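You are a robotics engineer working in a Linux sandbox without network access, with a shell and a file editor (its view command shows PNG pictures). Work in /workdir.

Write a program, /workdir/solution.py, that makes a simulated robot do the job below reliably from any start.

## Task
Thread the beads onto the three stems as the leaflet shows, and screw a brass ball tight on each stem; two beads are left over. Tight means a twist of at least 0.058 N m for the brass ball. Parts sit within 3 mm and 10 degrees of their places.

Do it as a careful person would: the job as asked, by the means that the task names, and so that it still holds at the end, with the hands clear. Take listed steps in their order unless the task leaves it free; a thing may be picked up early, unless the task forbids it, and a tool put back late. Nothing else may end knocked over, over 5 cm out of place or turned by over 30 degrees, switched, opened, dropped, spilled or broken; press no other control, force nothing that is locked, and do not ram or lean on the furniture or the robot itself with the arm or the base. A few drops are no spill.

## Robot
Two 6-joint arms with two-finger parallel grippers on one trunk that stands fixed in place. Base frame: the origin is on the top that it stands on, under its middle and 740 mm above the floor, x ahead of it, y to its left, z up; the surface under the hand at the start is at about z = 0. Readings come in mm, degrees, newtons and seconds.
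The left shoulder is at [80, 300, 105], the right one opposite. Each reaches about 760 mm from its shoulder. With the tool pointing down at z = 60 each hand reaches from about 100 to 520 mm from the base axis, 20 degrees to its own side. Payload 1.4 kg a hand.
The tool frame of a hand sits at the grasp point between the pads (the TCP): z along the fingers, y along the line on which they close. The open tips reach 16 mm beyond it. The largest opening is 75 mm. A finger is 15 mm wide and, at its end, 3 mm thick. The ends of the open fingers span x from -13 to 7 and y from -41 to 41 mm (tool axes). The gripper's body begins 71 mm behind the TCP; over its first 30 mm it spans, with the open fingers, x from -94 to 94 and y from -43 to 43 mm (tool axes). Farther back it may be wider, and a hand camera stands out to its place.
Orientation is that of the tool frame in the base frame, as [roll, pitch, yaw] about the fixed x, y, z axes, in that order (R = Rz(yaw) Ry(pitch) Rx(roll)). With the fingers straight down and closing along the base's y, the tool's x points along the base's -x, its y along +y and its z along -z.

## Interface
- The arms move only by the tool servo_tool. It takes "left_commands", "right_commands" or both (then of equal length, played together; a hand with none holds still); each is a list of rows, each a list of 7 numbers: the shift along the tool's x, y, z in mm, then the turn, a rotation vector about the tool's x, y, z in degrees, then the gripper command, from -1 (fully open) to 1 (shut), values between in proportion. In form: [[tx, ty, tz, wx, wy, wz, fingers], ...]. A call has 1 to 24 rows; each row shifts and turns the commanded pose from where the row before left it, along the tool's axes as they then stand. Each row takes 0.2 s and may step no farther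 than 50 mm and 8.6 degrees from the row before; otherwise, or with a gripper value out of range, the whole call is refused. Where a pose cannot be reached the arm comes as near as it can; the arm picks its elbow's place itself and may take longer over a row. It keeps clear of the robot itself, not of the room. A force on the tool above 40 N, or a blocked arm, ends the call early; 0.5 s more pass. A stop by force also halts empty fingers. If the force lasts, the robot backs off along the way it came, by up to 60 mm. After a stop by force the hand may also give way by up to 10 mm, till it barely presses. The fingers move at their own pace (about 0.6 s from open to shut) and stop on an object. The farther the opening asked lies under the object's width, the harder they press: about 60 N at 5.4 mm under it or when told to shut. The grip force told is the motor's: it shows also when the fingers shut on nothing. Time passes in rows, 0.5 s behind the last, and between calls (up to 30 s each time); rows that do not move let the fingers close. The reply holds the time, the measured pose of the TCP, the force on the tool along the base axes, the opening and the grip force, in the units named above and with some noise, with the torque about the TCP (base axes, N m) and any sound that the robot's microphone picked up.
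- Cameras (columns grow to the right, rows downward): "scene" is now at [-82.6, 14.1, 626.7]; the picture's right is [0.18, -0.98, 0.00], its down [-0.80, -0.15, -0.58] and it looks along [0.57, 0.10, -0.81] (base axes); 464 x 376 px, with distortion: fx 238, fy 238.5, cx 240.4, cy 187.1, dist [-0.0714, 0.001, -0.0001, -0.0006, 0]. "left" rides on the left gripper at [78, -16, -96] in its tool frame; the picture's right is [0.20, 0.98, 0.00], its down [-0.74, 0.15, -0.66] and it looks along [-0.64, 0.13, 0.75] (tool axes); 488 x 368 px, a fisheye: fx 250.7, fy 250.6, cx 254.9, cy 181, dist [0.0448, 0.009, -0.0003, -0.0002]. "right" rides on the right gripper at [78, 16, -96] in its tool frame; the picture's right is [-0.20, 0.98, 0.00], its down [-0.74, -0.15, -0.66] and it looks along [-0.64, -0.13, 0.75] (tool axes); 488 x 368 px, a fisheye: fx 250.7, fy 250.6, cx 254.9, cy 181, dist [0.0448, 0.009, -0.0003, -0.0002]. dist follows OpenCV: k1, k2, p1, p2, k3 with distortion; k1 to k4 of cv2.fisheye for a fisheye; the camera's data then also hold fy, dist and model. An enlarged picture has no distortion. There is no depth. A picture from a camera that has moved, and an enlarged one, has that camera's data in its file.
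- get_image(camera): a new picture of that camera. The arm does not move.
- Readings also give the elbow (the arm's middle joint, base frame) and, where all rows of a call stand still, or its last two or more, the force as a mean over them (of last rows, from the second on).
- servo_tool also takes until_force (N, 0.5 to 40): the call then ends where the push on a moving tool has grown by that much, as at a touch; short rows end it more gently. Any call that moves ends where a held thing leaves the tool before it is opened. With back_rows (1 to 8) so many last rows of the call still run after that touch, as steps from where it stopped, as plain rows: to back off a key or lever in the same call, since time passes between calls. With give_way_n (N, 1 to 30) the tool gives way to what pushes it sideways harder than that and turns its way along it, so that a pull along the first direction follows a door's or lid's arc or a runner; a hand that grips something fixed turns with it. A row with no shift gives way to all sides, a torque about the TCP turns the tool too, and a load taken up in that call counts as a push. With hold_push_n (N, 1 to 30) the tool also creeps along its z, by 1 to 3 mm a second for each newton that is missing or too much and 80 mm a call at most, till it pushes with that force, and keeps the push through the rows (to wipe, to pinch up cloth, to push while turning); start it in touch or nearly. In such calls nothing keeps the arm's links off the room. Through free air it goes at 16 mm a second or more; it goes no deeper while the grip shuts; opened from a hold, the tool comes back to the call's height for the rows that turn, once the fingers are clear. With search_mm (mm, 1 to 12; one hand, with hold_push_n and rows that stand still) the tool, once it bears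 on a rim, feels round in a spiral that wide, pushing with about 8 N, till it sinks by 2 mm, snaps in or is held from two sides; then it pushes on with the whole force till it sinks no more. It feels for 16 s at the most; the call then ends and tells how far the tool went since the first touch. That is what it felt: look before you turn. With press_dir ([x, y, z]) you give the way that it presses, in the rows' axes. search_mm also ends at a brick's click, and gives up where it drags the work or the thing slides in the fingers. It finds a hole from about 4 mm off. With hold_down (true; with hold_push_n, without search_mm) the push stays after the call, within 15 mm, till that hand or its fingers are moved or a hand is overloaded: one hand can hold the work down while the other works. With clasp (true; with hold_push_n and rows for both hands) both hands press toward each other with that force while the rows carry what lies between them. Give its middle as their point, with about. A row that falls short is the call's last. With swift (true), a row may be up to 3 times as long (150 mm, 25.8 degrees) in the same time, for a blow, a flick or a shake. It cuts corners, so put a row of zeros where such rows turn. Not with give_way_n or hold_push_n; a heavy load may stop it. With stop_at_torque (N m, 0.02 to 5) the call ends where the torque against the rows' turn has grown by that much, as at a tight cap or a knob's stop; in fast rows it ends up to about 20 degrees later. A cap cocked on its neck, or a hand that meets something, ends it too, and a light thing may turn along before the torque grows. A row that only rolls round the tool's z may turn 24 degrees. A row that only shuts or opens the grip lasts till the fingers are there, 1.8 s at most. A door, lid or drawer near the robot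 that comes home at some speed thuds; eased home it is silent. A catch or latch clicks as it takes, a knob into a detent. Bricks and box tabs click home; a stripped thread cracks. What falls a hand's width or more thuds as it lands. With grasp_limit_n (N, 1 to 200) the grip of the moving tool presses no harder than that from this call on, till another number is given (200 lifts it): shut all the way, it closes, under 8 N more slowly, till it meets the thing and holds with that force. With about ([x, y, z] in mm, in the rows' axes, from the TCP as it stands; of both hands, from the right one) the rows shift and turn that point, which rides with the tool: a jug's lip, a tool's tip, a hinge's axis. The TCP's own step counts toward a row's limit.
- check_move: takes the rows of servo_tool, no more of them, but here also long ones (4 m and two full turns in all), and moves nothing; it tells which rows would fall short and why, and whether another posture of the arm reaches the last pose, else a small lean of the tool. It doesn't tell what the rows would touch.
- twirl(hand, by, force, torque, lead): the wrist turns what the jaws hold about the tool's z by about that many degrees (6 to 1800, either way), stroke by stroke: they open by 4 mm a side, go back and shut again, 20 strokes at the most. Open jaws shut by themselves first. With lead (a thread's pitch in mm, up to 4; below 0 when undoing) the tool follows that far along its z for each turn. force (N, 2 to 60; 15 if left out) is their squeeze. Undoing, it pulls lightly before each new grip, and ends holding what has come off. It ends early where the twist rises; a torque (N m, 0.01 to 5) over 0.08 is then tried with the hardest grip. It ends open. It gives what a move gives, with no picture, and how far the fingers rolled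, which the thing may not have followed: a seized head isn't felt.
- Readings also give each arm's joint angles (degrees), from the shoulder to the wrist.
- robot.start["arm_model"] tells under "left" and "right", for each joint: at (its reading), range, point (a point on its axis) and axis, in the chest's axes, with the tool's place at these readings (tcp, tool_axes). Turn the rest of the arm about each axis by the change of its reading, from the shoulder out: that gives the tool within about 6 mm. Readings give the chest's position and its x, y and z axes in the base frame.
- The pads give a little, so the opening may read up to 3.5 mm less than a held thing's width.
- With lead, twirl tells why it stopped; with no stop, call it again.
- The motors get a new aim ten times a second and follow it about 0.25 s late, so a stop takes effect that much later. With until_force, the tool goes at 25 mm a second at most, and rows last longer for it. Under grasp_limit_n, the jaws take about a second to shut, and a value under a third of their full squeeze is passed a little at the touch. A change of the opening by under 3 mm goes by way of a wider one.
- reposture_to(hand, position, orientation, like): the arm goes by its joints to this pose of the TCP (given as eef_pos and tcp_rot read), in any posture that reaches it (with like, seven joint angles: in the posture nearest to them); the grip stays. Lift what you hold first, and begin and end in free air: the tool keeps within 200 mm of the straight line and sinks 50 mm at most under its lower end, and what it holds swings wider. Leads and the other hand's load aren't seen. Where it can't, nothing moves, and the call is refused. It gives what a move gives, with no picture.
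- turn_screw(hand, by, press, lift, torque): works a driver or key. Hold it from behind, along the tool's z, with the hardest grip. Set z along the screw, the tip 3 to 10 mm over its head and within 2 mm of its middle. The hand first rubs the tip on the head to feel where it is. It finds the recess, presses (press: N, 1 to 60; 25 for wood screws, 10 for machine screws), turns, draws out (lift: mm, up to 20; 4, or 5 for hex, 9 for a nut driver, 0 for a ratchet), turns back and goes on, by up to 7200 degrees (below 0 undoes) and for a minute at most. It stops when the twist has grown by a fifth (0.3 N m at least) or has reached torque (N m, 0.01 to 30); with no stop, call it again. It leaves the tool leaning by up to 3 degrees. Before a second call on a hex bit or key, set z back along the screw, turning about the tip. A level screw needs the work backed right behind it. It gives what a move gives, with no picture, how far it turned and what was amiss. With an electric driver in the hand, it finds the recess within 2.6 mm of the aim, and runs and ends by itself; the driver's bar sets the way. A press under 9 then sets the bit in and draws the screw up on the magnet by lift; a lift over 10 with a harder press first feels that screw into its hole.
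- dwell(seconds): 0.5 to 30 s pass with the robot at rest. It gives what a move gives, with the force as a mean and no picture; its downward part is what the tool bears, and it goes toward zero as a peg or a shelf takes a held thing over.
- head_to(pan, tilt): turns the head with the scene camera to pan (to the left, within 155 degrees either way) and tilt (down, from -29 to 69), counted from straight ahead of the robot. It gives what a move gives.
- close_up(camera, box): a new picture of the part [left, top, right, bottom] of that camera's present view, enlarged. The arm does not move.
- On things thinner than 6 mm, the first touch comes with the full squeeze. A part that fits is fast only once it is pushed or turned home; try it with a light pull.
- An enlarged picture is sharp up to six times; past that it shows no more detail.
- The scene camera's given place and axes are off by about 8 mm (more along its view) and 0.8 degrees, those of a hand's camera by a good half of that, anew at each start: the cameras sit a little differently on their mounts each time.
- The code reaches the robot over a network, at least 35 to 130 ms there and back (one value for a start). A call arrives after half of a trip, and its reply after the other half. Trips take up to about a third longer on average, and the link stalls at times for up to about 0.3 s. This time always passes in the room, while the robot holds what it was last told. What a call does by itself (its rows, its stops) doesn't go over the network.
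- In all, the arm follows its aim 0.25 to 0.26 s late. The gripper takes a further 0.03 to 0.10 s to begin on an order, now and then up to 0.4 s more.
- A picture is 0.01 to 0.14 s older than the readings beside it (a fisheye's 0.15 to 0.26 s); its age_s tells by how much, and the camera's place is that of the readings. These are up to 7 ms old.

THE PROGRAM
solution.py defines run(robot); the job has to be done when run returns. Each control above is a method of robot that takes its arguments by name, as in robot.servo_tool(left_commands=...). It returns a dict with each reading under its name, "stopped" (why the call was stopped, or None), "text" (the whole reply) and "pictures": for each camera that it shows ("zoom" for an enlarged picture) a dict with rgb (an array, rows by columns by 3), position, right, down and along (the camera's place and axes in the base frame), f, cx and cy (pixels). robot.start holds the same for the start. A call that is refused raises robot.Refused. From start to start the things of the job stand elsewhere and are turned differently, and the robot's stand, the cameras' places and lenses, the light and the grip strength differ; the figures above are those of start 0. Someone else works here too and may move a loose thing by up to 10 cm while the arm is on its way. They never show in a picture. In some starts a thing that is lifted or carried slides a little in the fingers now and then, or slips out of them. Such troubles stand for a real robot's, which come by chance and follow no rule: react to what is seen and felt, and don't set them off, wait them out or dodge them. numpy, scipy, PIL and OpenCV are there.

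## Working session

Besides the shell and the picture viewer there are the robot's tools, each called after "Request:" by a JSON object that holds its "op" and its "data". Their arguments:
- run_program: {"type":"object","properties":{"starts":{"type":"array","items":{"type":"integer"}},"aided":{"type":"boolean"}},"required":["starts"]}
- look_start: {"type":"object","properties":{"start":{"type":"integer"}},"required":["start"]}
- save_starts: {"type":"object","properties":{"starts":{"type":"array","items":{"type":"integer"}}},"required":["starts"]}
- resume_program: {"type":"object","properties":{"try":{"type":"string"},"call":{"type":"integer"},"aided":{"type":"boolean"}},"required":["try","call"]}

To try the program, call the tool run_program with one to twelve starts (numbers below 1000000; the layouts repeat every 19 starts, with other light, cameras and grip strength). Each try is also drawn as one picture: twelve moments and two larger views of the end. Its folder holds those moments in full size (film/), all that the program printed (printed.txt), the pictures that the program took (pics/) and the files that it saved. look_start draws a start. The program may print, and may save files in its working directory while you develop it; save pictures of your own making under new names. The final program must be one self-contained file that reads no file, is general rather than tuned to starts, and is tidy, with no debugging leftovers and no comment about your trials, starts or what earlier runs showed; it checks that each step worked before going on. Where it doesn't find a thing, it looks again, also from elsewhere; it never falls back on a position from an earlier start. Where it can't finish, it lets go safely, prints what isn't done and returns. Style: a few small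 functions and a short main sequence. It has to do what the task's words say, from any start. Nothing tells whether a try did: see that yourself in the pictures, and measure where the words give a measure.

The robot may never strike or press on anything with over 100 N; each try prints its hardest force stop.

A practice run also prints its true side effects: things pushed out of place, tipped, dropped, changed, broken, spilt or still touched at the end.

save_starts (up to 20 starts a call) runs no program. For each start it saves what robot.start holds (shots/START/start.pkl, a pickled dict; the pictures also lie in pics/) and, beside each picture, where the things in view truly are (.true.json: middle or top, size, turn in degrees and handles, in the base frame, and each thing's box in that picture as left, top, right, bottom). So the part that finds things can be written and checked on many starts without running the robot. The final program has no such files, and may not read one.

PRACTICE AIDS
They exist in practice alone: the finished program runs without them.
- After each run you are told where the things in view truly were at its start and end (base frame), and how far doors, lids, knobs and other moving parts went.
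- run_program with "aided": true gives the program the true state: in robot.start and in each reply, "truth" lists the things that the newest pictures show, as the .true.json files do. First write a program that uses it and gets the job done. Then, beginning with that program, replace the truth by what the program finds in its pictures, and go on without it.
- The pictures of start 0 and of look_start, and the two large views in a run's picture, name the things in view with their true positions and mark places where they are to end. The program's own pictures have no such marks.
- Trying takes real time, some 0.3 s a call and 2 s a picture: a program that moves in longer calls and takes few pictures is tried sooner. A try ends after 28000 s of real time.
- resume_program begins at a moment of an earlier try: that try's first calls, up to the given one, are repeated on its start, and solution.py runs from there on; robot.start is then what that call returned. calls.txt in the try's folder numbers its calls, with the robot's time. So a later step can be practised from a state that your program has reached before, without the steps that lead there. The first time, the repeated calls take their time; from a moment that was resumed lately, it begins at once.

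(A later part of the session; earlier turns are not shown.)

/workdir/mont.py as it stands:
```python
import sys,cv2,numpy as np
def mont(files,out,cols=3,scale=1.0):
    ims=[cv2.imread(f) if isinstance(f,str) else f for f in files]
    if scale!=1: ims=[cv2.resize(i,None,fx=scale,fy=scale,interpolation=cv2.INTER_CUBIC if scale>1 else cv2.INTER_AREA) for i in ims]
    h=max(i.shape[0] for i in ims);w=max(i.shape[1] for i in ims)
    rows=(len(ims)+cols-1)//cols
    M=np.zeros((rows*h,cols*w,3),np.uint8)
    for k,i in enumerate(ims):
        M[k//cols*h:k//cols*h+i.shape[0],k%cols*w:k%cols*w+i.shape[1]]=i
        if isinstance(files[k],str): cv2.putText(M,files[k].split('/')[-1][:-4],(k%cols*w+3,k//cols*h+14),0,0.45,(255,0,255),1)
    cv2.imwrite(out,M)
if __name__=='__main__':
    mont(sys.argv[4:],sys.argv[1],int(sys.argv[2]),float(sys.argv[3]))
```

```bash
cd /workdir && sed -n 800,1240p final_v1.py
```

```text
        kinds = [kind for kind in self.parts_left() if may_look(kind, colour)] or [(colour, "round")]
        rests = [(place, level) for place in places for level in self.levels(eye, place, margin)]
        return {kind: np.stack([resting_poses(kind[1], eye, *rest) for rest in rests], 1).reshape(-1, 4, 4) for kind in kinds}

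    def tip(self, stem):
        return apply(self.base, STEM_TIPS[stem])

    def stack_top(self, stem):
        return BASE_TOP + sum(TOP[thing.shape] - BOTTOM[thing.shape] for thing in self.stacks[stem])

    def next_place(self, stem, shape):
        """Where the next part for a stem belongs, in the base's frame."""
        return np.array([*STEM_TIPS[stem, :2], self.stack_top(stem) - BOTTOM[shape]])

    def threaded(self, base=None):
        """The points of each part on the stems, a little enlarged."""
        base = self.base if base is None else base
        return [apply(base @ thing.pose, 1.1 * POINTS[thing.shape]) for stack in self.stacks for thing in stack]

    def clearance(self, points, but=None, body=OWN_BODY):
        """How far points lie from the nearest obstacle, up to 25 mm; but is a loose thing or a stem's number to leave out."""
        prisms = [*body, prism(self.board @ frame(BOARD_MIDDLE), BOARD_HALF, 0.5, BOARD_TOP), prism(self.base, BASE_HALF, 3, BASE_TOP),
                  prism(self.leaflet @ frame(rotation=turn(LEAFLET_LEAN * Y)) @ frame(100 * X), (100, 225), 4, 320)]
        prisms += [prism(self.board @ frame(place), radius=4, top=BOARD_TOP + 9) for place in PEGS]
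        prisms += [prism(self.base @ frame(STEM_TIPS[stem] * [1, 1, 0]), radius=15, top=max(STEM_TIPS[stem, 2], self.stack_top(stem)) + 2)
                   for stem in range(3) if stem != but]
        prisms += [prism(frame(s[0].centre), radius=s[0].girth() + 3.5, top=s[0].extent(UP) + 2) for s in self.sightings if but not in s]
        room = np.minimum(points[..., 2], 25)
        x, y, z = np.moveaxis(points, -1, 0).copy()
        for inverse, half, radius, top in prisms:
            near = np.abs(inverse[1, 0] * x + inverse[1, 1] * y + inverse[1, 3]) < half[1] + radius + 25
            near &= inverse[2, 0] * x + inverse[2, 1] * y + inverse[2, 2] * z + inverse[2, 3] < top + 25
            local = apply(inverse, points[near])
            beside = np.abs(local[:, :2]) - half
            beside = norm(np.maximum(beside, 0), axis=1) + np.minimum(beside.max(1), 0) - radius
            room[near] = np.minimum(room[near], np.maximum(beside, local[:, 2] - top))
        return room

    def note_things(self, plan, hidden):
        """Replace what is known of the loose things by what a plan shows, wherever it shows the table."""
        camera = camera_pose(plan)
        leaflet = apply(self.leaflet, grid((0, 300), (-240, 240), [0]))
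        plate = apply(self.base, grid([-38], (-30, 30), (16, 32)))
        trunk = lathe([(TRUNK, 0), (TRUNK, 30)])
        hidden = hidden | cover(plan, [apply(inv(camera), points) for points in (leaflet, plate, trunk, *self.threaded())])
        unclear = cv2.dilate(hidden, np.ones((12 * PLAN_SCALE,) * 2))
        self.sightings = [s for s in self.sightings if sample(unclear, project(plan, apply(inv(camera), [[s[0].centre]]))).any()]
        for colour, mask in colour_masks(plan, PLAN_SCALE).items():
            for middle in patches(mask & (hidden == 0), PLAN_SCALE):
                guesses = self.guesses(colour, camera[:3, 3], [on_plane(plan, camera, middle, PLAN_HEIGHT)], 3)
                picture, mask = cropped(plan, hidden, middle, 35 * PLAN_SCALE)
                self.add(recognise(picture, camera, mask, guesses, ON_TABLE, faith=4, enough=-np.inf))

    def loose(self, kind):
        """The loose things of a kind, by the likeliest match of all sightings to the parts that are left."""
        left = self.parts_left()
        options = [[next((t for t in s if t.kind == k), None) for s in self.sightings] for k in left]
        scores = np.array([[thing.score if thing else 0 for thing in row] for row in options])
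        return [options[i][j] for i, j in zip(*linear_sum_assignment(-scores)) if left[i] == kind and scores[i, j] > FAINT]

    def forget(self, thing):
        self.sightings = [s for s in self.sightings if thing not in s]

    def add(self, things):
        """Note a sighting; of two at one place the clearer one stays."""
        for thing in things:
            thing.settle(self.surfaces(thing.centre, 18))
        rivals = [s for s in self.sightings if norm((s[0].centre - things[0].centre)[:2]) < 13]
        if things[0].score > max([FAINT] + [s[0].score for s in rivals]):
            self.sightings = [s for s in self.sightings if s not in rivals] + [things]


# ---------------------------------------------------------------- planning

PAD_MIDDLE = np.array([0, 0, 9.0])  # in the tool's frame
PAD_POINTS = grid(np.arange(-7.5, 9, 1.5), [0], np.arange(9, 18, 1.3))
PAD_MARGINS = (PAD_POINTS @ [[-1, 0, 0.73], [0, 0, 0], [0, -1, -0.73]] + [7, 16, 14.7]).min(1)  # to the pad's nearest edge
LEANS, YAWS = np.arange(-40, 41, 5), np.arange(-180, 180, 10)
SQUEEZE, GAP = 15, 8  # N of grip; mm between a stem's tip and the part that waits above it
STROKE = 120  # degrees by which the hand turns a ball between two grips
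SIGHT = unit(np.array([-0.29, 0, 1]))  # the middle of what a hand's camera sees beside the fingers, in the tool's frame
SLACK = 2.5  # mm of the hand's room that may be given up where there is no other way
FAR = 510  # mm of reach beyond which a hand errs more
Way = namedtuple("Way", "cost lack tool held width arm")


def hand_points(width):
    """Points on the hand in the tool's frame, and the room that each should keep."""
    fingers = [(x, side * (width / 2 + y), z) for z in (16, 11, 5, -2, -10, -20, -32, -45, -58) for side in (-1, 1)
               for x in np.linspace(7, z - 20.2, int((27 - z) / 14) + 2) for y in (0, np.interp(z, (-70, -10, 16), (30, 8.5, 3.5)))]
    body = [grid(np.linspace(-94, 20, 7), np.linspace(-43, 43, 5), (-71, -101)), grid((-20, 20), (-64, 64), (-71, -85))]
    camera, wrist = grid((40, 60, 78, 94), (-32, -16, 0, 16, 32), (-74, -110)), lathe([(32, z) for z in range(-110, -240, -25)], 8) - 44 * X
    points = np.vstack([fingers, *body, camera, wrist])
    return points, np.interp(points[:, 2], (-70, -30, 16), (11, 6, 1.2))


def room_for(table, tools, width, but=None):
    """By how many mm the hand clears the obstacles at these tool poses, beyond its room; a lack counts less where that is wide."""
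    points, room = hand_points(width)
    spare = table.clearance(apply(tools, points), but) - room
    return np.maximum(spare, spare * np.sqrt(room.min() / room)).min(-1)


def reach_cost(arm, *poses):
    """A cost that grows as any of these tool poses brings a joint near its limit."""
    q, margin = arm.joints_for(poses[0])
    for pose in poses[1:]:
        margin = np.minimum(margin, arm.joints_for(pose, q)[1])
    return np.where(margin > 3, 12 / np.maximum(margin, 3) + (arm.reach(poses[0]) / 350) ** 3, np.inf)


def way_cost(arm, tools):
    """A cost that grows with the way from where the tool is now."""
    shift, twist = apart(arm.tool(), tools)
    return shift / 400 + twist / 200


def approach(tools):
    """Tool poses from which the hand looks at a thing and comes down on it."""
    return frame(tools[..., :3, 3] - 15 * tools[..., :3, 2] + 35 * UP, tools[..., :3, :3])


def poised(arm, tools):
    """Whether the hand is about where it comes down from to these tool poses."""
    return within(arm.tool(), approach(tools), 28, 25)


def grasp_turns(thing):
    """Tool orientations whose fingers close across a thing's hole or on a bead's two ends."""
    axes = thing.pose[:3, :3]
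    lead = axes[:, 0] if abs(axes[2, 2]) > 0.99 else axes[:, 2]
    turns = leaning(*grid(YAWS + np.degrees(np.arctan2(lead[1], lead[0])), LEANS).T)
    along = np.abs(turns[:, :, 1] @ axes)
    firm = (along[:, 2] < (0.55 if thing.shape in ("round", "ball") else 0.15)) | (along[:, 2] > 0.99) & (thing.shape != "ball")
    return turns[firm & ((along.max(1) > 0.99) | (thing.shape != "cube"))]


def grasp_for(table, thing, rotation):
    """The best place of the pads and opening of the fingers for taking a thing in this orientation, and what room it lacks."""
    usable = PAD_MARGINS > (-1.6 if thing.shape == "cube" else 2.3)
    tools, span = frame(thing.centre - PAD_POINTS[usable] @ rotation.T, rotation), thing.span(rotation[:, 1])
    cramped = np.maximum(105 - cdist(tools[:, :2, 3], COLUMNS[:, :2]).min(1), 0)
    costs, options = 0.15 * (7 - PAD_MARGINS[usable]) ** 2 + 0.8 * cramped, []
    for width, penalty in ((span + 14, 0), (span + 6, 4)):
        room = np.minimum(room_for(table, tools, width, thing), room_for(table, tools, span, thing))
        best = np.argmin(costs + (room < 0) * (20 - 3 * room) + 1e3 * (room < -SLACK))
        lack = -min(room[best], room_for(table, approach(tools[best]), width, thing), 0)
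        options.append(Way(costs[best] + penalty + 4 * lack, lack, tools[best], thing.seen_from(tools[best]), width, None))
        if not lack:
            return options[-1]
    return min(options, key=lambda way: way.cost)


def upright(held):
    """The tool's pose about the thing that it holds, when that stands on end."""
    grip = held.pose @ frame(rotation=turn(180 * X * (held.shape != "ball" and held.pose[2, 2] > 0)))
    yaw = yaw_of(inv(grip))
    return frame(rotation=turn(((yaw + 45) % 90 - 45 - yaw if held.shape == "cube" else -yaw) * UP)) @ inv(grip)


def lean_of(tool):
    return np.degrees(np.arctan2(-tool[2, 0], -tool[2, 2]))


def yaw_of(tool):
    return np.degrees(np.arctan2(-tool[0, 1], tool[1, 1]))


def over_stem(arm, table, held, stem):
    """Tool poses, one for each yaw, that stand a held part on a stem's tip, and a cost for each."""
    shape = held.shape
    tools = frame(table.tip(stem) - BOTTOM[shape] * UP, table.base[:3, :3] @ turn(YAWS[:, None] * UP)) @ upright(held)
    lowest = shifted(tools, -THREADED[shape] * UP)
    room = room_for(table, lowest, WIDTHS[shape] + 12, stem)
    fits = (room > 1) & (2 < lean_of(tools[0]) < 42) & (abs(held.pose[1, 2]) < 0.7)
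    costs = reach_cost(arm, lowest, shifted(tools, 40 * UP)) + np.where(fits, 3 / (1 + np.abs(room)), np.inf)
    endwise = np.abs(tools[:, :3, 1] @ table.base[:3, 0])  # the camera sees the base best from its long side
    return tools, costs + 3 * endwise ** 4 + 3 * (shape == "cube") * (YAWS % 90 != 0)


def around_ball(table, stem, yaws):
    """Tool poses that have the ball on a stem between the pads."""
    turns = leaning(yaws, 25)
    return frame(table.tip(stem) + 10 * UP - turns @ PAD_MIDDLE, turns)


def best_stroke(arms, table, stem):
    """The arm that turns the ball on a stem best, and the yaw at which its strokes end."""
    tools = around_ball(table, stem, YAWS)
    room = room_for(table, tools, WIDTHS["ball"] + 12, stem)
    costs = np.where(room > 2, 3 / (1 + np.abs(room)), np.inf) + [reach_cost(arm, tools) + way_cost(arm, tools).min() for arm in arms]
    costs = np.lib.stride_tricks.sliding_window_view(costs, STROKE // 10 + 1, axis=1).max(-1)
    side, first = np.unravel_index(costs.argmin(), costs.shape)
    return arms[side], YAWS[first]


def viewpoints(arms, table, place, distance, slant):
    """Arms and tool poses from which a hand's camera sees a place at about this distance and slant, each from a new side."""
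    turns, options = leaning(*grid(YAWS[::2], LEANS[::2]).T), []
    sights = place - np.arange(30, 130, 10)[:, None] * (turns @ SIGHT)[:, None]
    turns = turns[table.clearance(sights + 25 * UP).min(1) > 3]
    for arm, farther in itertools.product(arms, (0, 70)):
        tools = frame(place - turns @ (arm.mount()[:3, 3] + (distance + farther) * SIGHT), turns)
        costs = reach_cost(arm, tools) + way_cost(arm, tools) + np.abs(angle(turns @ SIGHT, -UP) - slant) / 10 + farther / 70
        free = (room_for(table, tools, 75) > 12) & (costs < np.inf)
        options += zip(costs[free], itertools.repeat(arm), tools[free])
    while options:
        _, arm, tool = min(options, key=lambda option: option[0])
        options = [option for option in options if angle(option[2][:3, :3] @ SIGHT, tool[:3, :3] @ SIGHT) > 25]
        yield arm, tool


def free_spot(arm, table):
    """A level place with nothing around it where the arm can lean its hand either way, and the other take over if need be."""
    spots = np.array([(x, y, table.surface([x, y, 0])) for x in range(130, 440, 15) for y in range(-390, 391, 15)], float)
    rings = spots[:, None] + lathe([(radius, 3) for radius in (0, 8, 16, 24, 32)], 16)
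    free = (table.clearance(rings) > 2.4).all(1) & (table.clearance(rings - 6 * UP) < 0).all(1)
    crowding = -table.clearance(spots[:, None] + lathe([(60, 25), (90, 40), (120, 40)], 16)).mean(1)
    shoulders = arm.points[0, :2] * [[1, 1], [1, -1]]
    own, other = cdist(shoulders, spots[:, :2])
    stems_far = cdist(shoulders[:1], apply(table.base, STEM_TIPS)[:, :2]).max() > 478
    costs = np.abs(own - 265) + 3 * stems_far * np.maximum(other - 490, 0) + 0.1 * norm(spots - table.base[:3, 3], axis=1) + 20 * crowding
    return spots[np.argmin(costs + 1e4 * ~free)]


def on_spot(arm, table, held, spot, manner):
    """Tool poses that set a held part down "on end", "lying" or "anyhow", and a cost for each; lying, its foot should point at the arm."""
    shape, width = held.shape, held.span(Y) + 10
    if manner == "on end":
        tipping = np.degrees(np.arctan(FACES.get(shape, 7) / -BOTTOM[shape]))
        poses = frame(rotation=turn(np.outer([0, -0.35, 0.35, -0.55, 0.55, -0.72, 0.72], tipping * Y))) @ upright(held)
    else:
        poses = frame(rotation=leaning(0, LEANS)) @ frame(-held.centre)
    points, room = hand_points(width)
    heights = 1 - apply(poses @ held.pose, POINTS[shape])[..., 2].min(1)
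    falls = np.maximum((room - apply(poses, points)[..., 2]).max(1) + 0.1 - heights, 0)
    tools = frame(spot + (heights + falls)[:, None] * UP, turn(YAWS[:, None] * UP)[:, None]) @ poses
    cosines = (tools @ held.pose)[..., :3, 2] @ np.c_[UP, unit((spot - arm.points[0]) * [1, 1, 0])]
    tilts, aside = np.moveaxis(np.degrees(np.arccos(np.clip(cosines if shape == "ball" else np.abs(cosines), -1, 1))), -1, 0)
    costs = falls + np.where(tilts < 45, tilts / 6, 5 + np.abs(tilts - 85) / 5 + aside ** 2 / 200)
    costs += np.maximum(angle(poses[:, :3, 2], -UP) - 30, 0) / 3 + reach_cost(arm, tools, approach(tools))
    fits = (room_for(table, tools, width) > 0) & (falls < (20 if manner == "anyhow" else 1.5)) & ((tilts > 78) | (manner != "lying"))
    return tools.reshape(-1, 4, 4), np.where(fits, costs, np.inf).ravel()


def ways(arms, thing, grasp, placings, leans):
    """The ways to take a thing for which placings(arm, held) offers a pose, roughly the best first.

    grasp(k) is the way, if any, for the thing's k-th grasp turn; leans bounds the hand's lean once the thing stands on end.
    """
    turns = grasp_turns(thing)
    tools = frame(thing.centre - turns @ PAD_MIDDLE, turns)
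    lean, askew = np.array([lean_of(upright(thing.seen_from(tool))) for tool in tools]), np.abs(turns[:, :, 1] @ thing.pose[:3, 2])
    costs = np.minimum(((lean - 20) / 10) ** 2, 4 + np.abs(lean) / 30) + 6 * askew
    costs[(lean < leans[0]) | (lean > leans[1])] = np.inf
    options = [(cost, arm, k) for arm in arms for k, cost in
               enumerate(costs + reach_cost(arm, tools, approach(tools)) + way_cost(arm, tools) + 4 * ~poised(arm, tools)) if cost < np.inf]
    known, found = {}, []
    for cost, arm, k in sorted(options, key=lambda option: option[0]):
        key = arm, *np.round(thing.pose[:3, 2] @ turns[k] * 15)
        way = known.get(key, 0) < np.inf and grasp(k)
        if way and key not in known:
            known[key] = placings(arm, way.held)[1].min()
        if way and known[key] < np.inf:
            found.append(way._replace(cost=way.cost + cost + known[key], arm=arm))
        if len(found) == 25:
            yield from sorted(found, key=lambda way: way.cost)
            found = []
    yield from sorted(found, key=lambda way: way.cost)


def plans(teams, table, thing, stem):
    """Ways to take a thing, by one team of arms after the other, and with the pose's doubt in mm that each must allow for.

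    Those that lead to its stem come before those that only lay it better; far and tight ones come last.
    """
    turns, spot = grasp_turns(thing), functools.cache(lambda arm: free_spot(arm, table))
    grasps = functools.cache(lambda k: grasp_for(table, thing, turns[k]))
    aims = [(lambda arm, held: over_stem(arm, table, held, stem), (7, 36)),
            (lambda arm, held: on_spot(arm, table, held, spot(arm), "on end"), (-90, 90)),
            (lambda arm, held: on_spot(arm, table, held, spot(arm), "lying"), (-180, 180))]
    offered = set()
    for arms, (farthest, slack, doubt), aim in itertools.product(teams, ((FAR, 0, 7), (np.inf, 0, 7), (np.inf, SLACK, 2)), aims):
        for way in ways(arms, thing, lambda k: grasps(k).lack <= slack and grasps(k), *aim):
            if way.arm.reach(way.tool) < farthest and (way.arm, way.held, doubt) not in offered:
                offered.add((way.arm, way.held, doubt))
                yield way, doubt


def route(arm, table, goal):
    """Joint waypoints to goal over the lowest raised poses that clear all things, and if may be the robot too; none if no poses do."""
    points = np.vstack([hand_points(arm.width)[0], PAD_MIDDLE + lathe(arc(16, 16, n=5), 8)])

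    def raised(q, height):
        tool = arm.tool(q)
        rise, reach = max(height - tool[2, 3], 0), arm.reach(tool)
        high, margin = arm.joints_for(shifted(tool, rise * UP + max(190 - reach, 0) * arm.outward(tool)), q)
        if margin < 3 and reach > 400:  # far out, only the shoulder gives the height
            high = q + rise / arm.slopes(q)[2, 1] * SHOULDER
        return np.clip(high, *(arm.limits + [3, -3]).T)

    def room(way, body):
        legs = apply(arm.tool(np.linspace([arm.q, *way[:2]], way, 40)), points)
        up, across, down = table.clearance(legs, body=body).min((0, 2))
        return round(min(up, 0) + min(across, 14) + min(down, 0))
    options = []
    for height in (0, 80, 120, 160, 190, 220, 260, 300):
        way = [raised(arm.q, height), raised(goal, height), goal]
        options.append((min(room(way, []), 8), room(way, OWN_BODY), way))
        if options[-1][1] >= 14:
            break
    to_things, _, way = max(options, key=lambda option: option[:2])
    return way if to_things > 0 else []


# ---------------------------------------------------------------- moves

class Setback(Exception):
    """A step that didn't work."""


def move(arm, waypoints, pace=40, rest=6):
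    stopped = arm.follow(waypoints, pace, rest)
    if not stopped and not within(arm.forward(arm.q), arm.forward(waypoints[-1]), 20 if rest else 35, 12):
        stopped = "the arm fell short of its aim"
        arm.aim_here()
    if stopped:
        raise Setback(stopped)


def travel(arm, table, tool):
    """Go to a tool pose, around the obstacles."""
    goal, margin = arm.joints_for(tool)
    if margin < 0:
        raise Setback("a pose is out of reach")
    arm.aim_here()
    way = route(arm, table, goal)
    if not way:
        raise Setback("there is no clear way to a pose")
    for before, q, after in zip([arm.q, *way], way, way[1:]):
        if min(norm(q - before), norm(after - q)) > 1:
            move(arm, [q], rest=0)
    move(arm, [goal])


def straight(arm, tool, pace=12):
    """Go to a tool pose along a straight line."""
    start = arm.tool()
    shares = np.linspace(0, 1, int(norm((tool - start)[:3, 3]) / pace) + 2)[1:, None]
    poses = frame(start[:3, 3] + shares * (tool - start)[:3, 3], turn(shares * rotvec(tool[:3, :3] @ start[:3, :3].T)) @ start[:3, :3])
    q, margins = arm.joints_for(poses, arm.q)
    if margins.min() < -20:
        raise Setback("a pose is out of reach")
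    move(arm, np.clip(q, *arm.limits.T), pace + 1)


def nudge(arm, point, goal, tolerance):
    """Bring a point of the tool to goal, mostly by the wrist, which moves most finely; returns whether it got there."""
    ease = np.array([0.02, 0.01, 0.03, 1, 1, 0])
    for _ in range(5):
        miss = (goal - apply(arm.tool(), point)) / tolerance
        if norm(miss) < 1:
            return True
        slopes = jacobian(lambda q: apply(arm.tool(q), point) / tolerance, arm.q)
        stopped = arm.creep(ease * (slopes.T @ np.linalg.solve(slopes * ease @ slopes.T + 0.02 * np.eye(3), miss)))
        if stopped:
            raise Setback(stopped)
    return norm((goal - apply(arm.tool(), point)) / tolerance) < 2


def lower(arm, point, height):
    """Lower a point of the tool by the shoulder alone, which keeps it in line, until it is there or something bears it."""
    def step():
        return (height - apply(arm.tool(), point)[2]) / arm.slopes(arm.q)[2, 1] * SHOULDER
    stopped = arm.follow([arm.q + step()], pace=4, rest=3)
    for _ in range(2):
        if not stopped and step()[1] > 0.2 and (arm.aim - arm.q - arm.lead(arm.q, 1))[1] < 0.8:
            stopped = arm.creep(step())
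    if stopped:
        raise Setback(stopped)


def swivel(arm, table, stem, yaw, **options):
    """Swing the hand about the ball on a stem to this yaw; returns whether the twist rose on the way."""
    yaws = np.linspace(yaw_of(arm.tool()), yaw, int(abs(yaw - yaw_of(arm.tool())) / 6.8) + 2)[1:]
    stopped = arm.follow(arm.joints_for(around_ball(table, stem, yaws), arm.q)[0], **options)
    if stopped and "torque" not in stopped:
        raise Setback(stopped)
    return bool(stopped)


def park(arm, table):
    """Stand aside, out of the other arm's way and of the scene camera's view."""
    side = np.sign(arm.points[0, 1])
    tool = frame([195, 534 * side, 220], leaning(60 * side, 20))
    if norm((arm.tool() - tool)[:3, 3]) > 30:
        travel(arm, table, tool)


def make_way(arms, arm, table):
    park(arms[arm is arms[0]], table)


def can_reach(arms, arm, table, tools, margin=7):
    """Whether the arm, once the other has made way, can go through these tool poses and margin mm nearer to itself."""
    if any(arm.shuns(tool) for tool in tools):
        return False
    make_way(arms, arm, table)
    tools = np.array(tools)
    first, *others = arm.joints_for(np.vstack([tools, shifted(tools, -margin * (arm.outward(tools) + 0.4 * UP))[::-1]]))[0]
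    way = route(arm, table, first)
    return bool(way) and arm.can_follow(way + others)


@contextlib.contextmanager
def trying(arm, tool):
    """If what follows ends in a setback, the arm shuns this tool pose from then on."""
    try:
        yield
    except Setback:
        arm.shunned.append(tool)
        raise


def shut_on(arm, shape, width, squeeze=SQUEEZE):
    """Close the fingers gently and check that a thing of this width is between them."""
    before = arm.width
    arm.set_width(0, grasp_limit_n=squeeze)
    if not -4.3 < arm.width - width < 2.2:
        arm.set_width(before)
        raise Setback(f"the fingers didn't close on the {shape}")


# ---------------------------------------------------------------- looks

ARM_ERROR = 11  # mm by which a hand may err far from the base, where the scene camera's places are truer
BASE_VIEWS = [  # the hand's yaw, distance, height and lean for looks at the base
    (50, 120, 200, 25), (75, 170, 130, 35), (20, 100, 210, 20), (45, 20, 200, 25), (35, 140, 190, 30), (60, 90, 200, 25)]
Look = namedtuple("Look", "arm things error")  # what a thing may be, and how far off the arm sees it
```

```bash
cd /workdir && sed -n 1240,1630p final_v1.py
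```

```text
def survey(arms, table):
    """Find the base, the leaflet and the loose things with the scene camera."""
    robot = arms[0].robot
    for arm in arms:
        park(arm, table)
    lens = robot.get_image(camera="scene")["pictures"]["scene"]
    eye = camera_pose(lens) if table.eye is None else table.eye

    def zoom(middle, half):
        return close_up(robot, "scene", lens, apply(inv(eye), middle + grid((-1, 1), (-1, 1), (-1, 1)) * half))
    tiles = [zoom(middle, (125, 185, 0)) for middle in grid((190, 400, -20), (330, 0, -330), [10])]
    middle = dark_block(plan_view(tiles, eye)[0])
    picture = zoom(middle + 60 * UP, (65, 125, 65))
    found = fit_base(picture, eye, frame(middle, table.base[:3, :3]), table.threaded(frame()), table.eye is None)
    if not found:
        raise Setback("the base is not to be seen")
    plan, missed = plan_view(tiles, found[1])
    if table.eye is None:
        table.board, table.leaflet = found[0], leaflet_foot(plan, found[0])
    table.base, table.eye = found
    table.note_things(plan, missed | cover(plan, [apply(inv(camera_pose(plan)), limb) for arm in arms for limb in arm.limbs()]))


def visit(arms, table, place, distance, slant, count=1):
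    """Bring a hand's camera to so many viewpoints of a place, one after the other; yields the arm."""
    reachable = ((arm, tool) for arm, tool in viewpoints(arms, table, place, distance, slant) if can_reach(arms, arm, table, [tool]))
    for arm, tool in itertools.islice(reachable, count):
        with trying(arm, tool):
            travel(arm, table, tool)
        yield arm


def look_around(arms, table):
    """Look for the loose things anew, by the scene camera and then all over the table by the hands'; yields after each look."""
    yield survey(arms, table)
    for place in sorted(grid((40, 190, 340, 490), range(-340, 341, 170), [10]), key=lambda place: norm(place - table.base[:3, 3])):
        for arm in visit(arms, table, place, 330, 20):
            yield table.note_things(*plan_view([hand_picture(arm, place + grid((-80, 80), (-85, 85), [0]), 12)], arm.camera()))


def calibrate(arm, table):
    """Learn how the arm's readings err, from its own fingertips and from the base seen from several sides."""
    side = np.sign(arm.points[0, 1])
    travel(arm, table, frame([300, 300 * side, 220], leaning(0, 40)))
    mounts = views = 0
    for width in (70, 50, 60, 40):
        if mounts < 2:
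            arm.set_width(width)
            mounts += calibrate_mount(arm)
    for yaw, distance, height, lean in BASE_VIEWS:
        tool = frame(table.base[:3, 3] + turn(-side * yaw * UP) @ [-distance, 0, height], leaning(-side * yaw, lean))
        if views < 4 and arm.joints_for(tool)[1] > 3:
            travel(arm, table, tool)
            views += calibrate_on_base(arm, table.base, (20, 8, 3, 2) if views else (70, 25, 8, 3, 2), table.threaded())
    if not mounts or views < 3:
        raise Setback(f"the {arm.side} hand's camera doesn't make out its fingers and the base")


def sight_base(arm, table):
    """Check that the base is where it was, and correct the arm's errors by it."""
    hiding = table.threaded() + ([apply(arm.tool() @ arm.held.pose, 1.15 * POINTS[arm.held.shape])] if arm.held else [])
    if not any(calibrate_on_base(arm, table.base, reaches, hiding) for reaches in ((16, 8, 3, 2), (6, 3, 2), (30, 12, 6, 3, 2))):
        raise Setback("the base is not where it was")


def arm_error(table, before, thing):
    """By how much a hand errs that sees a thing where it does, if the scene camera has placed it at before."""
    rests = [(in_line(table.eye[:3, 3], before, level + thing.extent(-UP)), level) for level in LEVELS]
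    error = min([thing.centre - rest for rest, level in rests if level in table.surfaces(rest, 3)], key=norm, default=0 * UP)
    share = np.clip(norm(before - table.base[:3, 3]) / 100 - 1, 0, 1)  # near the base, the hand sees truly
    return error * [share, share, 1] * (norm(error[:2]) < ARM_ERROR)  # beyond that, the thing has moved


def look_at(arm, table, thing):
    """Renew a thing's sighting from close by; the look holds no things if nothing is there."""
    picture, camera = hand_picture(arm, [thing.centre], 35), arm.camera()
    scale, hidden = picture["f"] / apply(inv(camera), thing.centre)[2], finger_mask(arm, picture)
    seen = [(on_plane(picture, camera, middle, thing.centre[2]), colour) for colour, mask in colour_masks(picture, scale).items()
            for middle in patches(mask & (hidden == 0), scale)]

    def aside(place):
        return norm(np.cross(place - thing.centre, unit(thing.centre - camera[:3, 3])))
    place, colour = min([s for s in seen if aside(s[0]) < 25], default=(thing.centre, thing.kind[0]),
                        key=lambda s: aside(s[0]) + 25 * (not may_look(thing.kind, s[1])))
    places = [place] + [thing.centre] * bool(aside(place) > 4)
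    things = recognise(picture, camera, hidden, table.guesses(colour, camera[:3, 3], places, 18), ON_TABLE, faith=4, enough=62)
    table.forget(thing)
    if things[0].score < CLEAR:
        return Look(arm, [], 0 * UP)
    place, error = things[0].centre, arm_error(table, thing.centre, things[0])
    for each in things:
        each.pose = shifted(each.pose, -error)
    table.add(things)
    return Look(arm, things, np.clip(place - things[0].centre, -ARM_ERROR, ARM_ERROR))


def look_in_hand(arm):
    """Measure anew how the held part lies between the pads, if it is clearly seen; returns whether it is."""
    held = arm.held
    picture, camera = hand_picture(arm, [apply(arm.tool(), held.centre)], 24), arm.mount()
    near = int(camera[1, 3] > 0)
    finger = [apply(inv(camera), solids(arm.width)[near]) for solids in (fingertips, finger_roots)]
    hidden = cv2.dilate(cover(picture, finger), np.ones((7, 7)))
    rotation, play = held.pose[:3, :3], {"round": 15, "ball": 15, "disc": 6, "cube": 1}.get(held.shape, 3)
    if held.shape == "cube":
        rotation = rotation @ swing(np.round(rotation[1] * 0.75), rotation[1])
    turns = turn(np.outer(sorted(range(-176, 180, 4), key=abs), Y)) @ rotation
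    others = RESTING["round"][np.abs(RESTING["round"][:, 1, 2]) < play / 15]
    centres = (held.centre + np.outer((0, -3.5, 3.5), unit(held.centre - camera[:3, 3]))) * [1, 0, 1] + 0.2 * Y
    guesses = np.vstack([frame(centres, turns[:, None]).reshape(-1, 4, 4), frame(centres[0], others[:0 if held.shape == "cube" else None])])
    thing = recognise(picture, camera, hidden, {held.kind: guesses}, (4, 0.3, 4, play, 15, play), faith=12, enough=55)[0]
    if thing.score > CLEAR:
        arm.held = thing
    return thing.score > CLEAR


def on_stem(arm, table, kind, place):
    """The part that the hand's camera sees near a place on a stem, or None; both are in the base's frame."""
    picture, camera = hand_picture(arm, [apply(table.base, place)], 24), inv(table.base) @ arm.camera()
    guesses = frame(place, RESTING[kind[1]][:15 if kind[1] == "cube" else 1])
    thing = recognise(picture, camera, finger_mask(arm, picture), {kind: guesses}, (1.5, 1.5, 3, 6, 6, 20), faith=4, enough=-np.inf)[0]
    return thing if thing.score > 1.8 * CLEAR else None


# ---------------------------------------------------------------- the job

ATTEMPTS = 6
TIGHT = 0.08  # N m of twist at which a stroke ends


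def choose(arms, table, things, stem, look, hurry):
    """One of these things and the best way to take it, or None for the way.

    A hand that has just seen one of them comes first; in a hurry, so does any way for which it is poised.
    """
    for thing in sorted(things, key=lambda thing: thing not in look.things):
        teams = [[look.arm], [arms[look.arm is arms[0]]]] if thing in look.things else [arms]
        options = plans(teams, table, thing, stem)
        for way, doubt in sorted(options, key=lambda option: not poised(option[0].arm, option[0].tool)) if hurry else options:
            known = thing in look.things and way.arm is look.arm
            tool = shifted(way.tool, look.error * known)
            if can_reach(arms, way.arm, table, [approach(tool), tool], 2 if known and poised(way.arm, tool) else doubt):
                return thing, way._replace(tool=tool)
    return things[0], None


def go_to_part(arms, table, kind, stem):
    """Bring a hand above a loose part of this kind; returns the part and the way to take it."""
    look, looks = Look(None, [], 0 * UP), look_around(arms, table)
    for turn_number in range(8):
        if not table.loose(kind) and not any(table.loose(kind) for _ in looks):
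            raise Setback(f"no {' '.join(kind)} is to be seen")
        thing, way = choose(arms, table, table.loose(kind), stem, look, hurry=turn_number > 2)
        if way and thing in look.things and way.arm is look.arm and poised(way.arm, way.tool):
            return thing, way
        if way:
            way.arm.set_width(way.held.span(Y) + 14)
            with trying(way.arm, way.tool):
                travel(way.arm, table, approach(way.tool))
        looker = way.arm if way else thing not in look.things and next(visit(arms, table, thing.centre, 180, 30), None)
        if not looker:
            raise Setback(f"there is no way to take the {' '.join(kind)}")
        look = look_at(looker, table, thing)
    raise Setback(f"the {' '.join(kind)} doesn't come into clear view")


def come_down(arm, tool, point, tolerance):
    """Go down to a tool pose near the table, the last millimetres slowly."""
    straight(arm, shifted(tool, 5 * UP))
    nudge(arm, point, apply(tool, point) + 5 * UP, np.array([tolerance, tolerance, 4]))
    nudge(arm, point, apply(tool, point), np.array([tolerance, tolerance, 1]))


def grasp(table, thing, way):
    """Take a thing and lift it clear."""
    arm = way.arm
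    if abs(arm.width - way.width) > 2:
        arm.set_width(way.width)
    if not within(arm.tool(), approach(way.tool), 6, 5):
        straight(arm, approach(way.tool), 20)
    come_down(arm, way.tool, way.held.centre, 1.6)
    held = way.held.seen_from(inv(way.tool) @ arm.tool())
    if norm(held.centre - way.held.centre) > 5:
        raise Setback(f"the hand doesn't get down to the {' '.join(thing.kind)}")
    shut_on(arm, held.shape, held.span(Y))
    arm.held = held
    table.forget(thing)
    straight(arm, approach(way.tool))


def let_go(arm, spare):
    arm.set_width(arm.held.span(Y) + spare)
    arm.held = None


def set_down(arms, arm, table):
    """Put the held part on a free spot, on end if that can be done."""
    held, spot = arm.held, free_spot(arm, table)
    for manner in ("on end", "lying", "anyhow"):
        tools, costs = on_spot(arm, table, held, spot, manner)
        for tool in tools[np.argsort(costs)[:np.isfinite(costs).sum()]]:
            if can_reach(arms, arm, table, [approach(tool), tool]):
                with trying(arm, tool):
                    travel(arm, table, approach(tool))
                    come_down(arm, tool, held.centre, 5)
                let_go(arm, 10)
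                pose = frame(apply(tool, held.centre)) if manner == "on end" else tool @ held.pose
                table.add([Thing(held.kind, pose, CLEAR)])
                return straight(arm, approach(tool))
    raise Setback(f"there is no way to set the {' '.join(held.kind)} down")


def fetch(arms, table, kind, stem):
    """Take a part so that it can go onto a stem, by way of the table if it lies badly; returns the arm that holds it."""
    for _ in range(4):
        thing, way = go_to_part(arms, table, kind, stem)
        with trying(way.arm, way.tool):
            grasp(table, thing, way)
        if look_in_hand(way.arm) and over_stem(way.arm, table, way.arm.held, stem)[1].min() < np.inf:
            return way.arm
        set_down(arms, way.arm, table)
    raise Setback(f"the {' '.join(kind)} won't stand on end")


def mouth(arm):
    """The lower end of the held part's hole, in the tool's frame."""
    return apply(arm.held.pose, BOTTOM[arm.held.shape] * np.sign((arm.tool() @ arm.held.pose)[2, 2]) * UP)


def line_up(arm, table, stem, offset):
    """Bring the held part's hole just above a stem's tip, so that the shoulder's arc leads onto it; returns whether it did."""
    tip = table.tip(stem)
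    tools, costs = over_stem(arm, table, arm.held, stem)
    if costs.min() == np.inf:
        raise Setback(f"the {' '.join(arm.held.kind)} lies askew in the fingers")
    tool = tools[np.argmin(costs + way_cost(arm, tools) / 2)]
    travel(arm, table, shifted(tool, (max(STEM_TIPS[:, 2]) + 20 - tip[2]) * UP))
    sight_base(arm, table)
    straight(arm, shifted(tool, GAP * UP))
    sight_base(arm, table)
    seen = look_in_hand(arm)
    point = mouth(arm) + offset * unit(arm.held.centre - arm.mount()[:3, 3])
    at, arc_way = apply(arm.tool(), point), jacobian(lambda q: apply(arm.tool(q), point), arm.q)[:, 1]
    goal = tip - 1.5 * UP + arc_way * (at[2] - tip[2] + 1.5) / arc_way[2]
    level = abs((arm.tool() @ arm.held.pose)[2, 2]) > 0.995
    return seen and level and at[2] > tip[2] + 2 and norm(goal - at) < 9 and nudge(arm, point, goal, np.array([0.6, 0.6, 20]))


def thread(arm, table, stem):
    """Lower the held part over a stem; where it meets the tip, try farther from the camera and nearer to it."""
    tip, depth, offsets = table.tip(stem), THREADED[arm.held.shape], [0.6, 2.6, -1.4]
    for _ in range(5):
        if offsets and line_up(arm, table, stem, offsets[0]):
            lower(arm, mouth(arm), tip[2] - depth)
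            seen = look_in_hand(arm)
            miss = apply(arm.tool(), mouth(arm)) - tip
            if seen and norm(miss[:2]) < 4 and miss[2] < -0.6 * depth and abs((arm.tool() @ arm.held.pose)[2, 2]) > 0.96:
                return
            straight(arm, shifted(arm.tool(), (2 * GAP - miss[2]) * UP), 6)
            offsets.pop(0)
    raise Setback(f"the {' '.join(arm.held.kind)} doesn't go onto its stem")


def note_on_stem(lookers, table, kind, stem):
    """Add a part to a stem's stack if one of these arms sees it there; returns whether one did."""
    place = table.next_place(stem, kind[1])
    for arm in lookers:
        thing = on_stem(arm, table, kind, place + 3.5 * UP * (kind == BALL))
        if thing:
            table.stacks[stem].append(Thing(kind, frame(place, thing.pose[:3, :3])))
            return True
    return False


def put_on_stem(arms, table, again, kind, stem):
    """Take a part, put it on its stem and see that it is there."""
    def others():
        return visit(arms, table, apply(table.base, table.next_place(stem, kind[1])), 180, 45, 2)
    if again and note_on_stem(others(), table, kind, stem):
        return
    arm = fetch(arms, table, kind, stem)
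    thread(arm, table, stem)
    let_go(arm, 12)
    straight(arm, shifted(arm.tool(), 35 * UP))
    if not note_on_stem(itertools.chain([arm], others()), table, kind, stem):
        raise Setback(f"the {' '.join(kind)} is not on its stem")


def turn_until_tight(arm, table, stem, end):
    """Turn the ball between the fingers clockwise, stroke by stroke, until two strokes in a row end early on the twist."""
    firm = 0
    for stroke in range(36):
        swivel(arm, table, stem, end + STROKE)
        shut_on(arm, "ball", WIDTHS["ball"], SQUEEZE + 2 * max(stroke - 22, 0))
        try:
            rose = swivel(arm, table, stem, end, stop_at_torque=TIGHT)
        finally:
            arm.set_width(WIDTHS["ball"] + 11)
        firm = firm + 1 if rose and yaw_of(arm.tool()) > end + STROKE - 45 else 0
        if firm == 2:
            return
    raise Setback("the brass ball doesn't get tight")


def tighten(arms, table, again, kind, stem):
    """Screw the ball on a stem tight and see that it bears on the beads."""
    arm, end = best_stroke(arms, table, stem)
    tools = around_ball(table, stem, end + np.arange(0, STROKE + 1, 10))
    tool = tools[np.argmin(5 * np.abs(tools[:, :3, 1] @ table.base[:3, 0]) + reach_cost(arm, shifted(tools, 50 * UP)))]
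    make_way(arms, arm, table)
    arm.set_width(WIDTHS["ball"] + 11)
    travel(arm, table, shifted(tool, 50 * UP))
    sight_base(arm, table)
    straight(arm, shifted(tool, 22 * UP))
    sight_base(arm, table)
    straight(arm, tool)
    turn_until_tight(arm, table, stem, end)
    swivel(arm, table, stem, yaw_of(tool))
    straight(arm, shifted(tool, 30 * UP))
    sight_base(arm, table)
    place = table.stacks[stem][-1].centre
    ball = on_stem(arm, table, kind, place)
    if not ball or ball.centre[2] > place[2] + 2.5:
        raise Setback("the brass ball doesn't bear on the beads")


def get_ready(arms, table, again):
    """Find everything and learn the arms' errors."""
    if table.eye is None:
        arms[0].robot.head_to(pan=(0, 10, -10)[again % 3], tilt=58)
    survey(arms, table)
    for arm in arms:
        calibrate(arm, table)
        park(arm, table)


def clear_hands(arms, table):
    """Lift the hands, see how things stand, and put down what is still held."""
    for arm in arms:
        if arm.held and arm.width < arm.held.span(Y) - 6:
            let_go(arm, 14)
        if arm.tool()[2, 3] < 180:
            with contextlib.suppress(Setback):
                straight(arm, shifted(arm.tool(), 30 * UP))
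    try:
        if table.eye is not None:
            survey(arms, table)
    finally:
        for arm in arms:
            if arm.held:
                set_down(arms, arm, table)


def persist(arms, table, step, *what):
    """Carry out a step, anew after each setback; it is told how many there were. Returns whether it was done."""
    for again in range(ATTEMPTS):
        try:
            if again:
                clear_hands(arms, table)
            step(arms, table, again, *what)
            return True
        except (Setback, arms[0].robot.Refused) as why:
            print("Setback:", why)
    return False


def stand_clear(arms, table, again):
    """Put down what is still held and park both hands."""
    if any(arm.held or arm.tool()[2, 3] < 150 for arm in arms):
        clear_hands(arms, table)
    for arm in arms:
        park(arm, table)


def run(robot):
    arms, table = [Arm(robot, side) for side in ("left", "right")], Table()
    steps = [(put_on_stem, kind, stem) for stem in range(3) for kind in STACKS[stem]]
    steps += [(step, BALL, stem) for stem in (2, 0, 1) for step in (put_on_stem, tighten)]  # the lowest first, for room
    if persist(arms, table, get_ready):
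        while steps and persist(arms, table, *steps[0]):
            steps.pop(0)
    persist(arms, table, stand_clear)
    for step, kind, stem in steps:
        print("Not done: the", *kind, "is not", "tight on" if step is tighten else "on", "the", ("left", "middle", "right")[stem], "stem")
```

```bash
cd /workdir && export OMP_NUM_THREADS=1 OPENBLAS_NUM_THREADS=1 && fs="" && for r in runs/035_start3*; do f=$(ls $r/kept/*_zoom.png | tail -2 | head -1); fs="$fs $f"; done; echo $fs; python3 mont.py v/a.png 4 0.5 $fs; cat t_b316.py; cat dev/r215.py; cat keep.sh
```

```text
runs/035_start311/kept/943_zoom.png runs/035_start312/kept/928_zoom.png runs/035_start313/kept/910_zoom.png runs/035_start314/kept/993_zoom.png runs/035_start315/kept/920_zoom.png runs/035_start316/kept/843_zoom.png runs/035_start317/kept/933_zoom.png runs/035_start318/kept/968_zoom.png runs/035_start319/kept/975_zoom.png runs/035_start320/kept/938_zoom.png runs/035_start321/kept/921_zoom.png runs/035_start322/kept/954_zoom.png
exec(open('rp.py').read())
import json
def load_pic(run,n):
    p=json.load(open(f'{run}/kept/{n}_zoom.json'));p['rgb']=cv2.imread(f'{run}/kept/{n}_zoom.png')[...,::-1].copy();return p
def stacks_for(t,counts):
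    for s,c in enumerate(counts):
        for k in STACKS[s][:c]: t.stacks[s].append(Thing(k,frame(t.next_place(s,k[1]))))
if __name__=='__main__':
  t=Table();t.base=frame([315.5,-45,0]);stacks_for(t,(5,5,4));ims=[]
  def bluer(inside,outside):
    d=outside-inside;return np.maximum(d.mean(-1),0)+np.maximum(d[...,0]-d[...,2],0)
  for n in (617,670,722):
    p=load_pic('runs/035_start316',n);cam=camera_pose(p)
    for step in (darker,differs,bluer):
        def place(x,masks):
            P=[inv(shifted(cam,x[:3])@frame(rotation=turn(x[3:])))@t.base]*4
            return (P,[cover(p,[apply(P[0]@inv(t.base),q) for q in t.threaded()])]*4) if masks else P
        x,_,f=track(p,[(SLAB,step)]+[(r,differs) for r in RODS],place,np.zeros(6),np.diag(np.array([10,10,10,3,3,3.])**2),(70,25,8,3,2))
        print(n,step.__name__,x,f);im=p['rgb'][...,::-1].copy()
        for u,g in zip(*DEBUG): cv2.circle(im,tuple(np.round(u*16).astype(int)),16,(0,255,0) if g else (0,0,255),-1,cv2.LINE_AA,4)
        ims.append(im)
  mont(ims,'v/a.png',3,1.3)
MODEL={'left': {'at': [0.6, 24.93, 0.0, 76.85, 78.58, 89.09, 0.99], 'range': [[-148.0, 173.0], [-88.0, 118.0], [0.0, 0.0], [2.0, 175.0], [-88.0, 88.0], [2.0, 178.0], [-118.0, 118.0]], 'point': [[60.0, 300.0, -40.9], [80.0, 299.8, 0.0], [80.0, 299.8, 0.0], [191.3, 298.6, 239.4], [443.4, 295.9, 248.1], [482.4, 295.6, 173.9], [442.7, 295.4, 138.8]], 'axis': [[0.0, 0.0, -1.0], [0.0105, 0.9999, 0.0], [0.0, 0.0, 0.0], [0.0105, 0.9999, 0.0], [0.0105, 0.9999, 0.0], [0.9999, -0.0105, -0.0063], [0.0065, 0.0158, 0.9999]], 'slides': [False, False, False, False, False, False, False], 'tcp': [397.8, 293.0, 8.1], 'tool_axes': [[-1.0, -0.0068, 0.0066], [-0.0069, 0.9999, -0.0158], [-0.0065, -0.0158, -0.9999]]}, 'right': {'at': [0.52, 25.96, 0.0, 73.61, 81.49, 89.3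, 0.93], 'range': [[-148.0, 173.0], [-88.0, 118.0], [0.0, 0.0], [2.0, 175.0], [-88.0, 88.0], [2.0, 178.0], [-118.0, 118.0]], 'point': [[60.0, -300.0, -40.9], [80.0, -299.8, 0.0], [80.0, -299.8, 0.0], [195.6, -298.7, 237.4], [447.1, -296.4, 255.8], [485.3, -296.1, 181.1], [445.1, -296.1, 146.5]], 'axis': [[0.0, 0.0, 1.0], [-0.0091, 1.0, 0.0], [0.0, 0.0, 0.0], [-0.0091, 1.0, 0.0], [-0.0091, 1.0, 0.0], [-0.9998, -0.0091, 0.0185], [-0.0186, 0.012, -0.9998]], 'slides': [False, False, False, False, False, False, False], 'tcp': [398.7, -294.2, 16.4], 'tool_axes': [[-0.9998, 0.0071, 0.0187], [0.0073, 0.9999, 0.0119], [-0.0186, 0.012, -0.9998]]}}
def run(robot):
    robot.start={**robot.start,'arm_model':MODEL,'pictures':{s:robot.get_image(camera=s)['pictures'][s] for s in ('left','right')}}
    arms,table=[Arm(robot,side) for side in("left","right")],Table()
    _b.print('ready',persist(arms,table,get_ready),[t.centre for t in table.loose(STACKS[0][0])])
    _b.print('disc',persist(arms,table,put_on_stem,STACKS[0][0],0))
    persist(arms,table,stand_clear)
for r in runs/*/; do r=${r%/}; if [ -d $r/pics ] && [ ! -d $r/kept ]; then cp -al $r/pics $r/kept; fi; done
```

View /workdir/v/a.png

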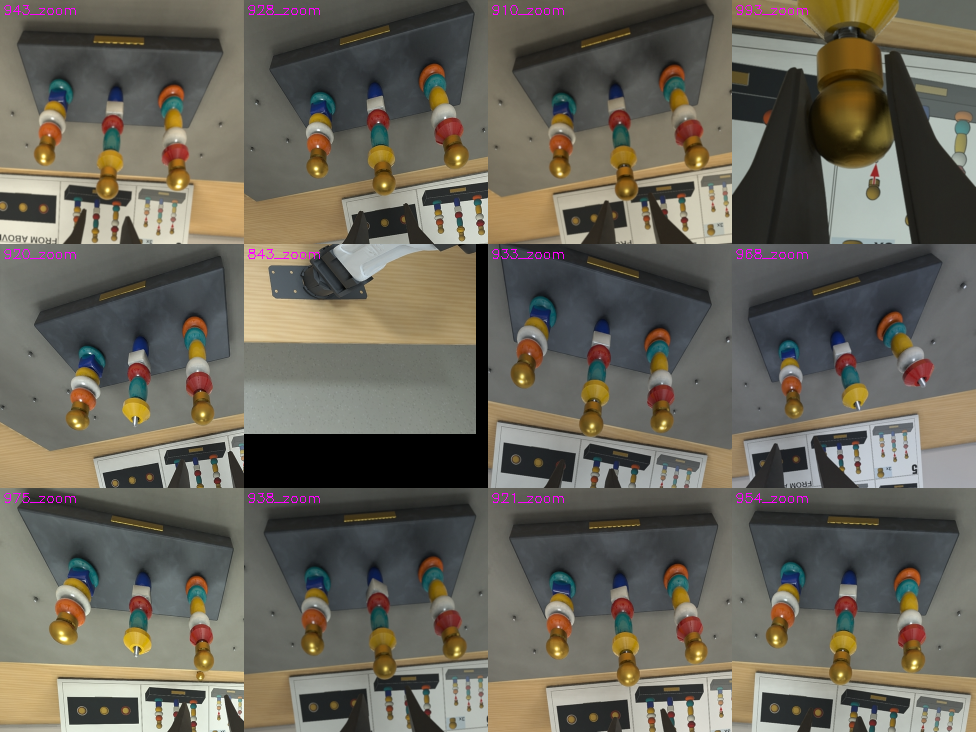

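```bash
cd /workdir && export OMP_NUM_THREADS=1 OPENBLAS_NUM_THREADS=1 && cat > endm.sh <<'E'
fs=""
for r in runs/$1_start*; do f=$(ls $r/kept | grep _zoom.png | sort -n | tail -2 | head -1); fs="$fs $r/kept/$f"; done; echo $fs; python3 mont.py v/a.png 4 0.6 $fs
E
sh endm.sh 035; cat runs/035_start318/printed.txt; sed -n 320,540p runs/035_start318/calls.txt | cut -c1-150 | awk '{print}' | head -60
```

```text
runs/035_start311/kept/943_zoom.png runs/035_start312/kept/928_zoom.png runs/035_start313/kept/999_zoom.png runs/035_start314/kept/1093_zoom.png runs/035_start315/kept/1147_zoom.png runs/035_start316/kept/843_zoom.png runs/035_start317/kept/1024_zoom.png runs/035_start318/kept/1322_zoom.png runs/035_start319/kept/1255_zoom.png runs/035_start320/kept/938_zoom.png runs/035_start321/kept/1021_zoom.png runs/035_start322/kept/1045_zoom.png
Setback: the teal barrel won't stand on end
Setback: the teal barrel won't stand on end
Setback: the base is not where it was
320 521.2 s close_up
321 521.3 s close_up
322 523.3 s servo_tool
323 525.7 s servo_tool
324 525.8 s close_up
325 527.4 s servo_tool
326 529.8 s servo_tool
327 529.9 s close_up
328 533.6 s check_move
329 533.8 s check_move
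330 534.0 s check_move
331 534.3 s check_move
332 534.6 s check_move
333 536.0 s servo_tool
334 536.8 s reposture_to
335 537.7 s servo_tool
336 541.7 s servo_tool
337 544.3 s servo_tool
338 544.3 s close_up
339 551.8 s check_move
340 552.0 s check_move
341 552.2 s check_move
342 553.2 s servo_tool
343 555.3 s servo_tool
344 557.9 s servo_tool
345 559.3 s servo_tool
346 560.7 s servo_tool
347 562.1 s servo_tool
348 564.9 s servo_tool
349 565.0 s close_up
350 566.5 s check_move
351 567.3 s reposture_to
352 568.6 s servo_tool
353 571.6 s servo_tool
354 573.8 s servo_tool
355 576.4 s servo_tool
356 577.7 s servo_tool
357 578.7 s servo_tool
358 581.5 s servo_tool
359 585.1 s check_move
360 588.0 s check_move
361 589.5 s servo_tool
362 590.8 s reposture_to
363 595.4 s servo_tool
364 595.5 s close_up
365 604.5 s check_move
366 607.5 s check_move
367 610.1 s servo_tool
368 611.5 s servo_tool
369 612.9 s servo_tool
370 614.7 s servo_tool
371 617.5 s servo_tool
372 617.5 s close_up
373 618.8 s check_move
374 619.6 s reposture_to
375 621.6 s servo_tool
376 624.2 s servo_tool
377 625.5 s servo_tool
378 626.5 s servo_tool
379 629.3 s servo_tool
```

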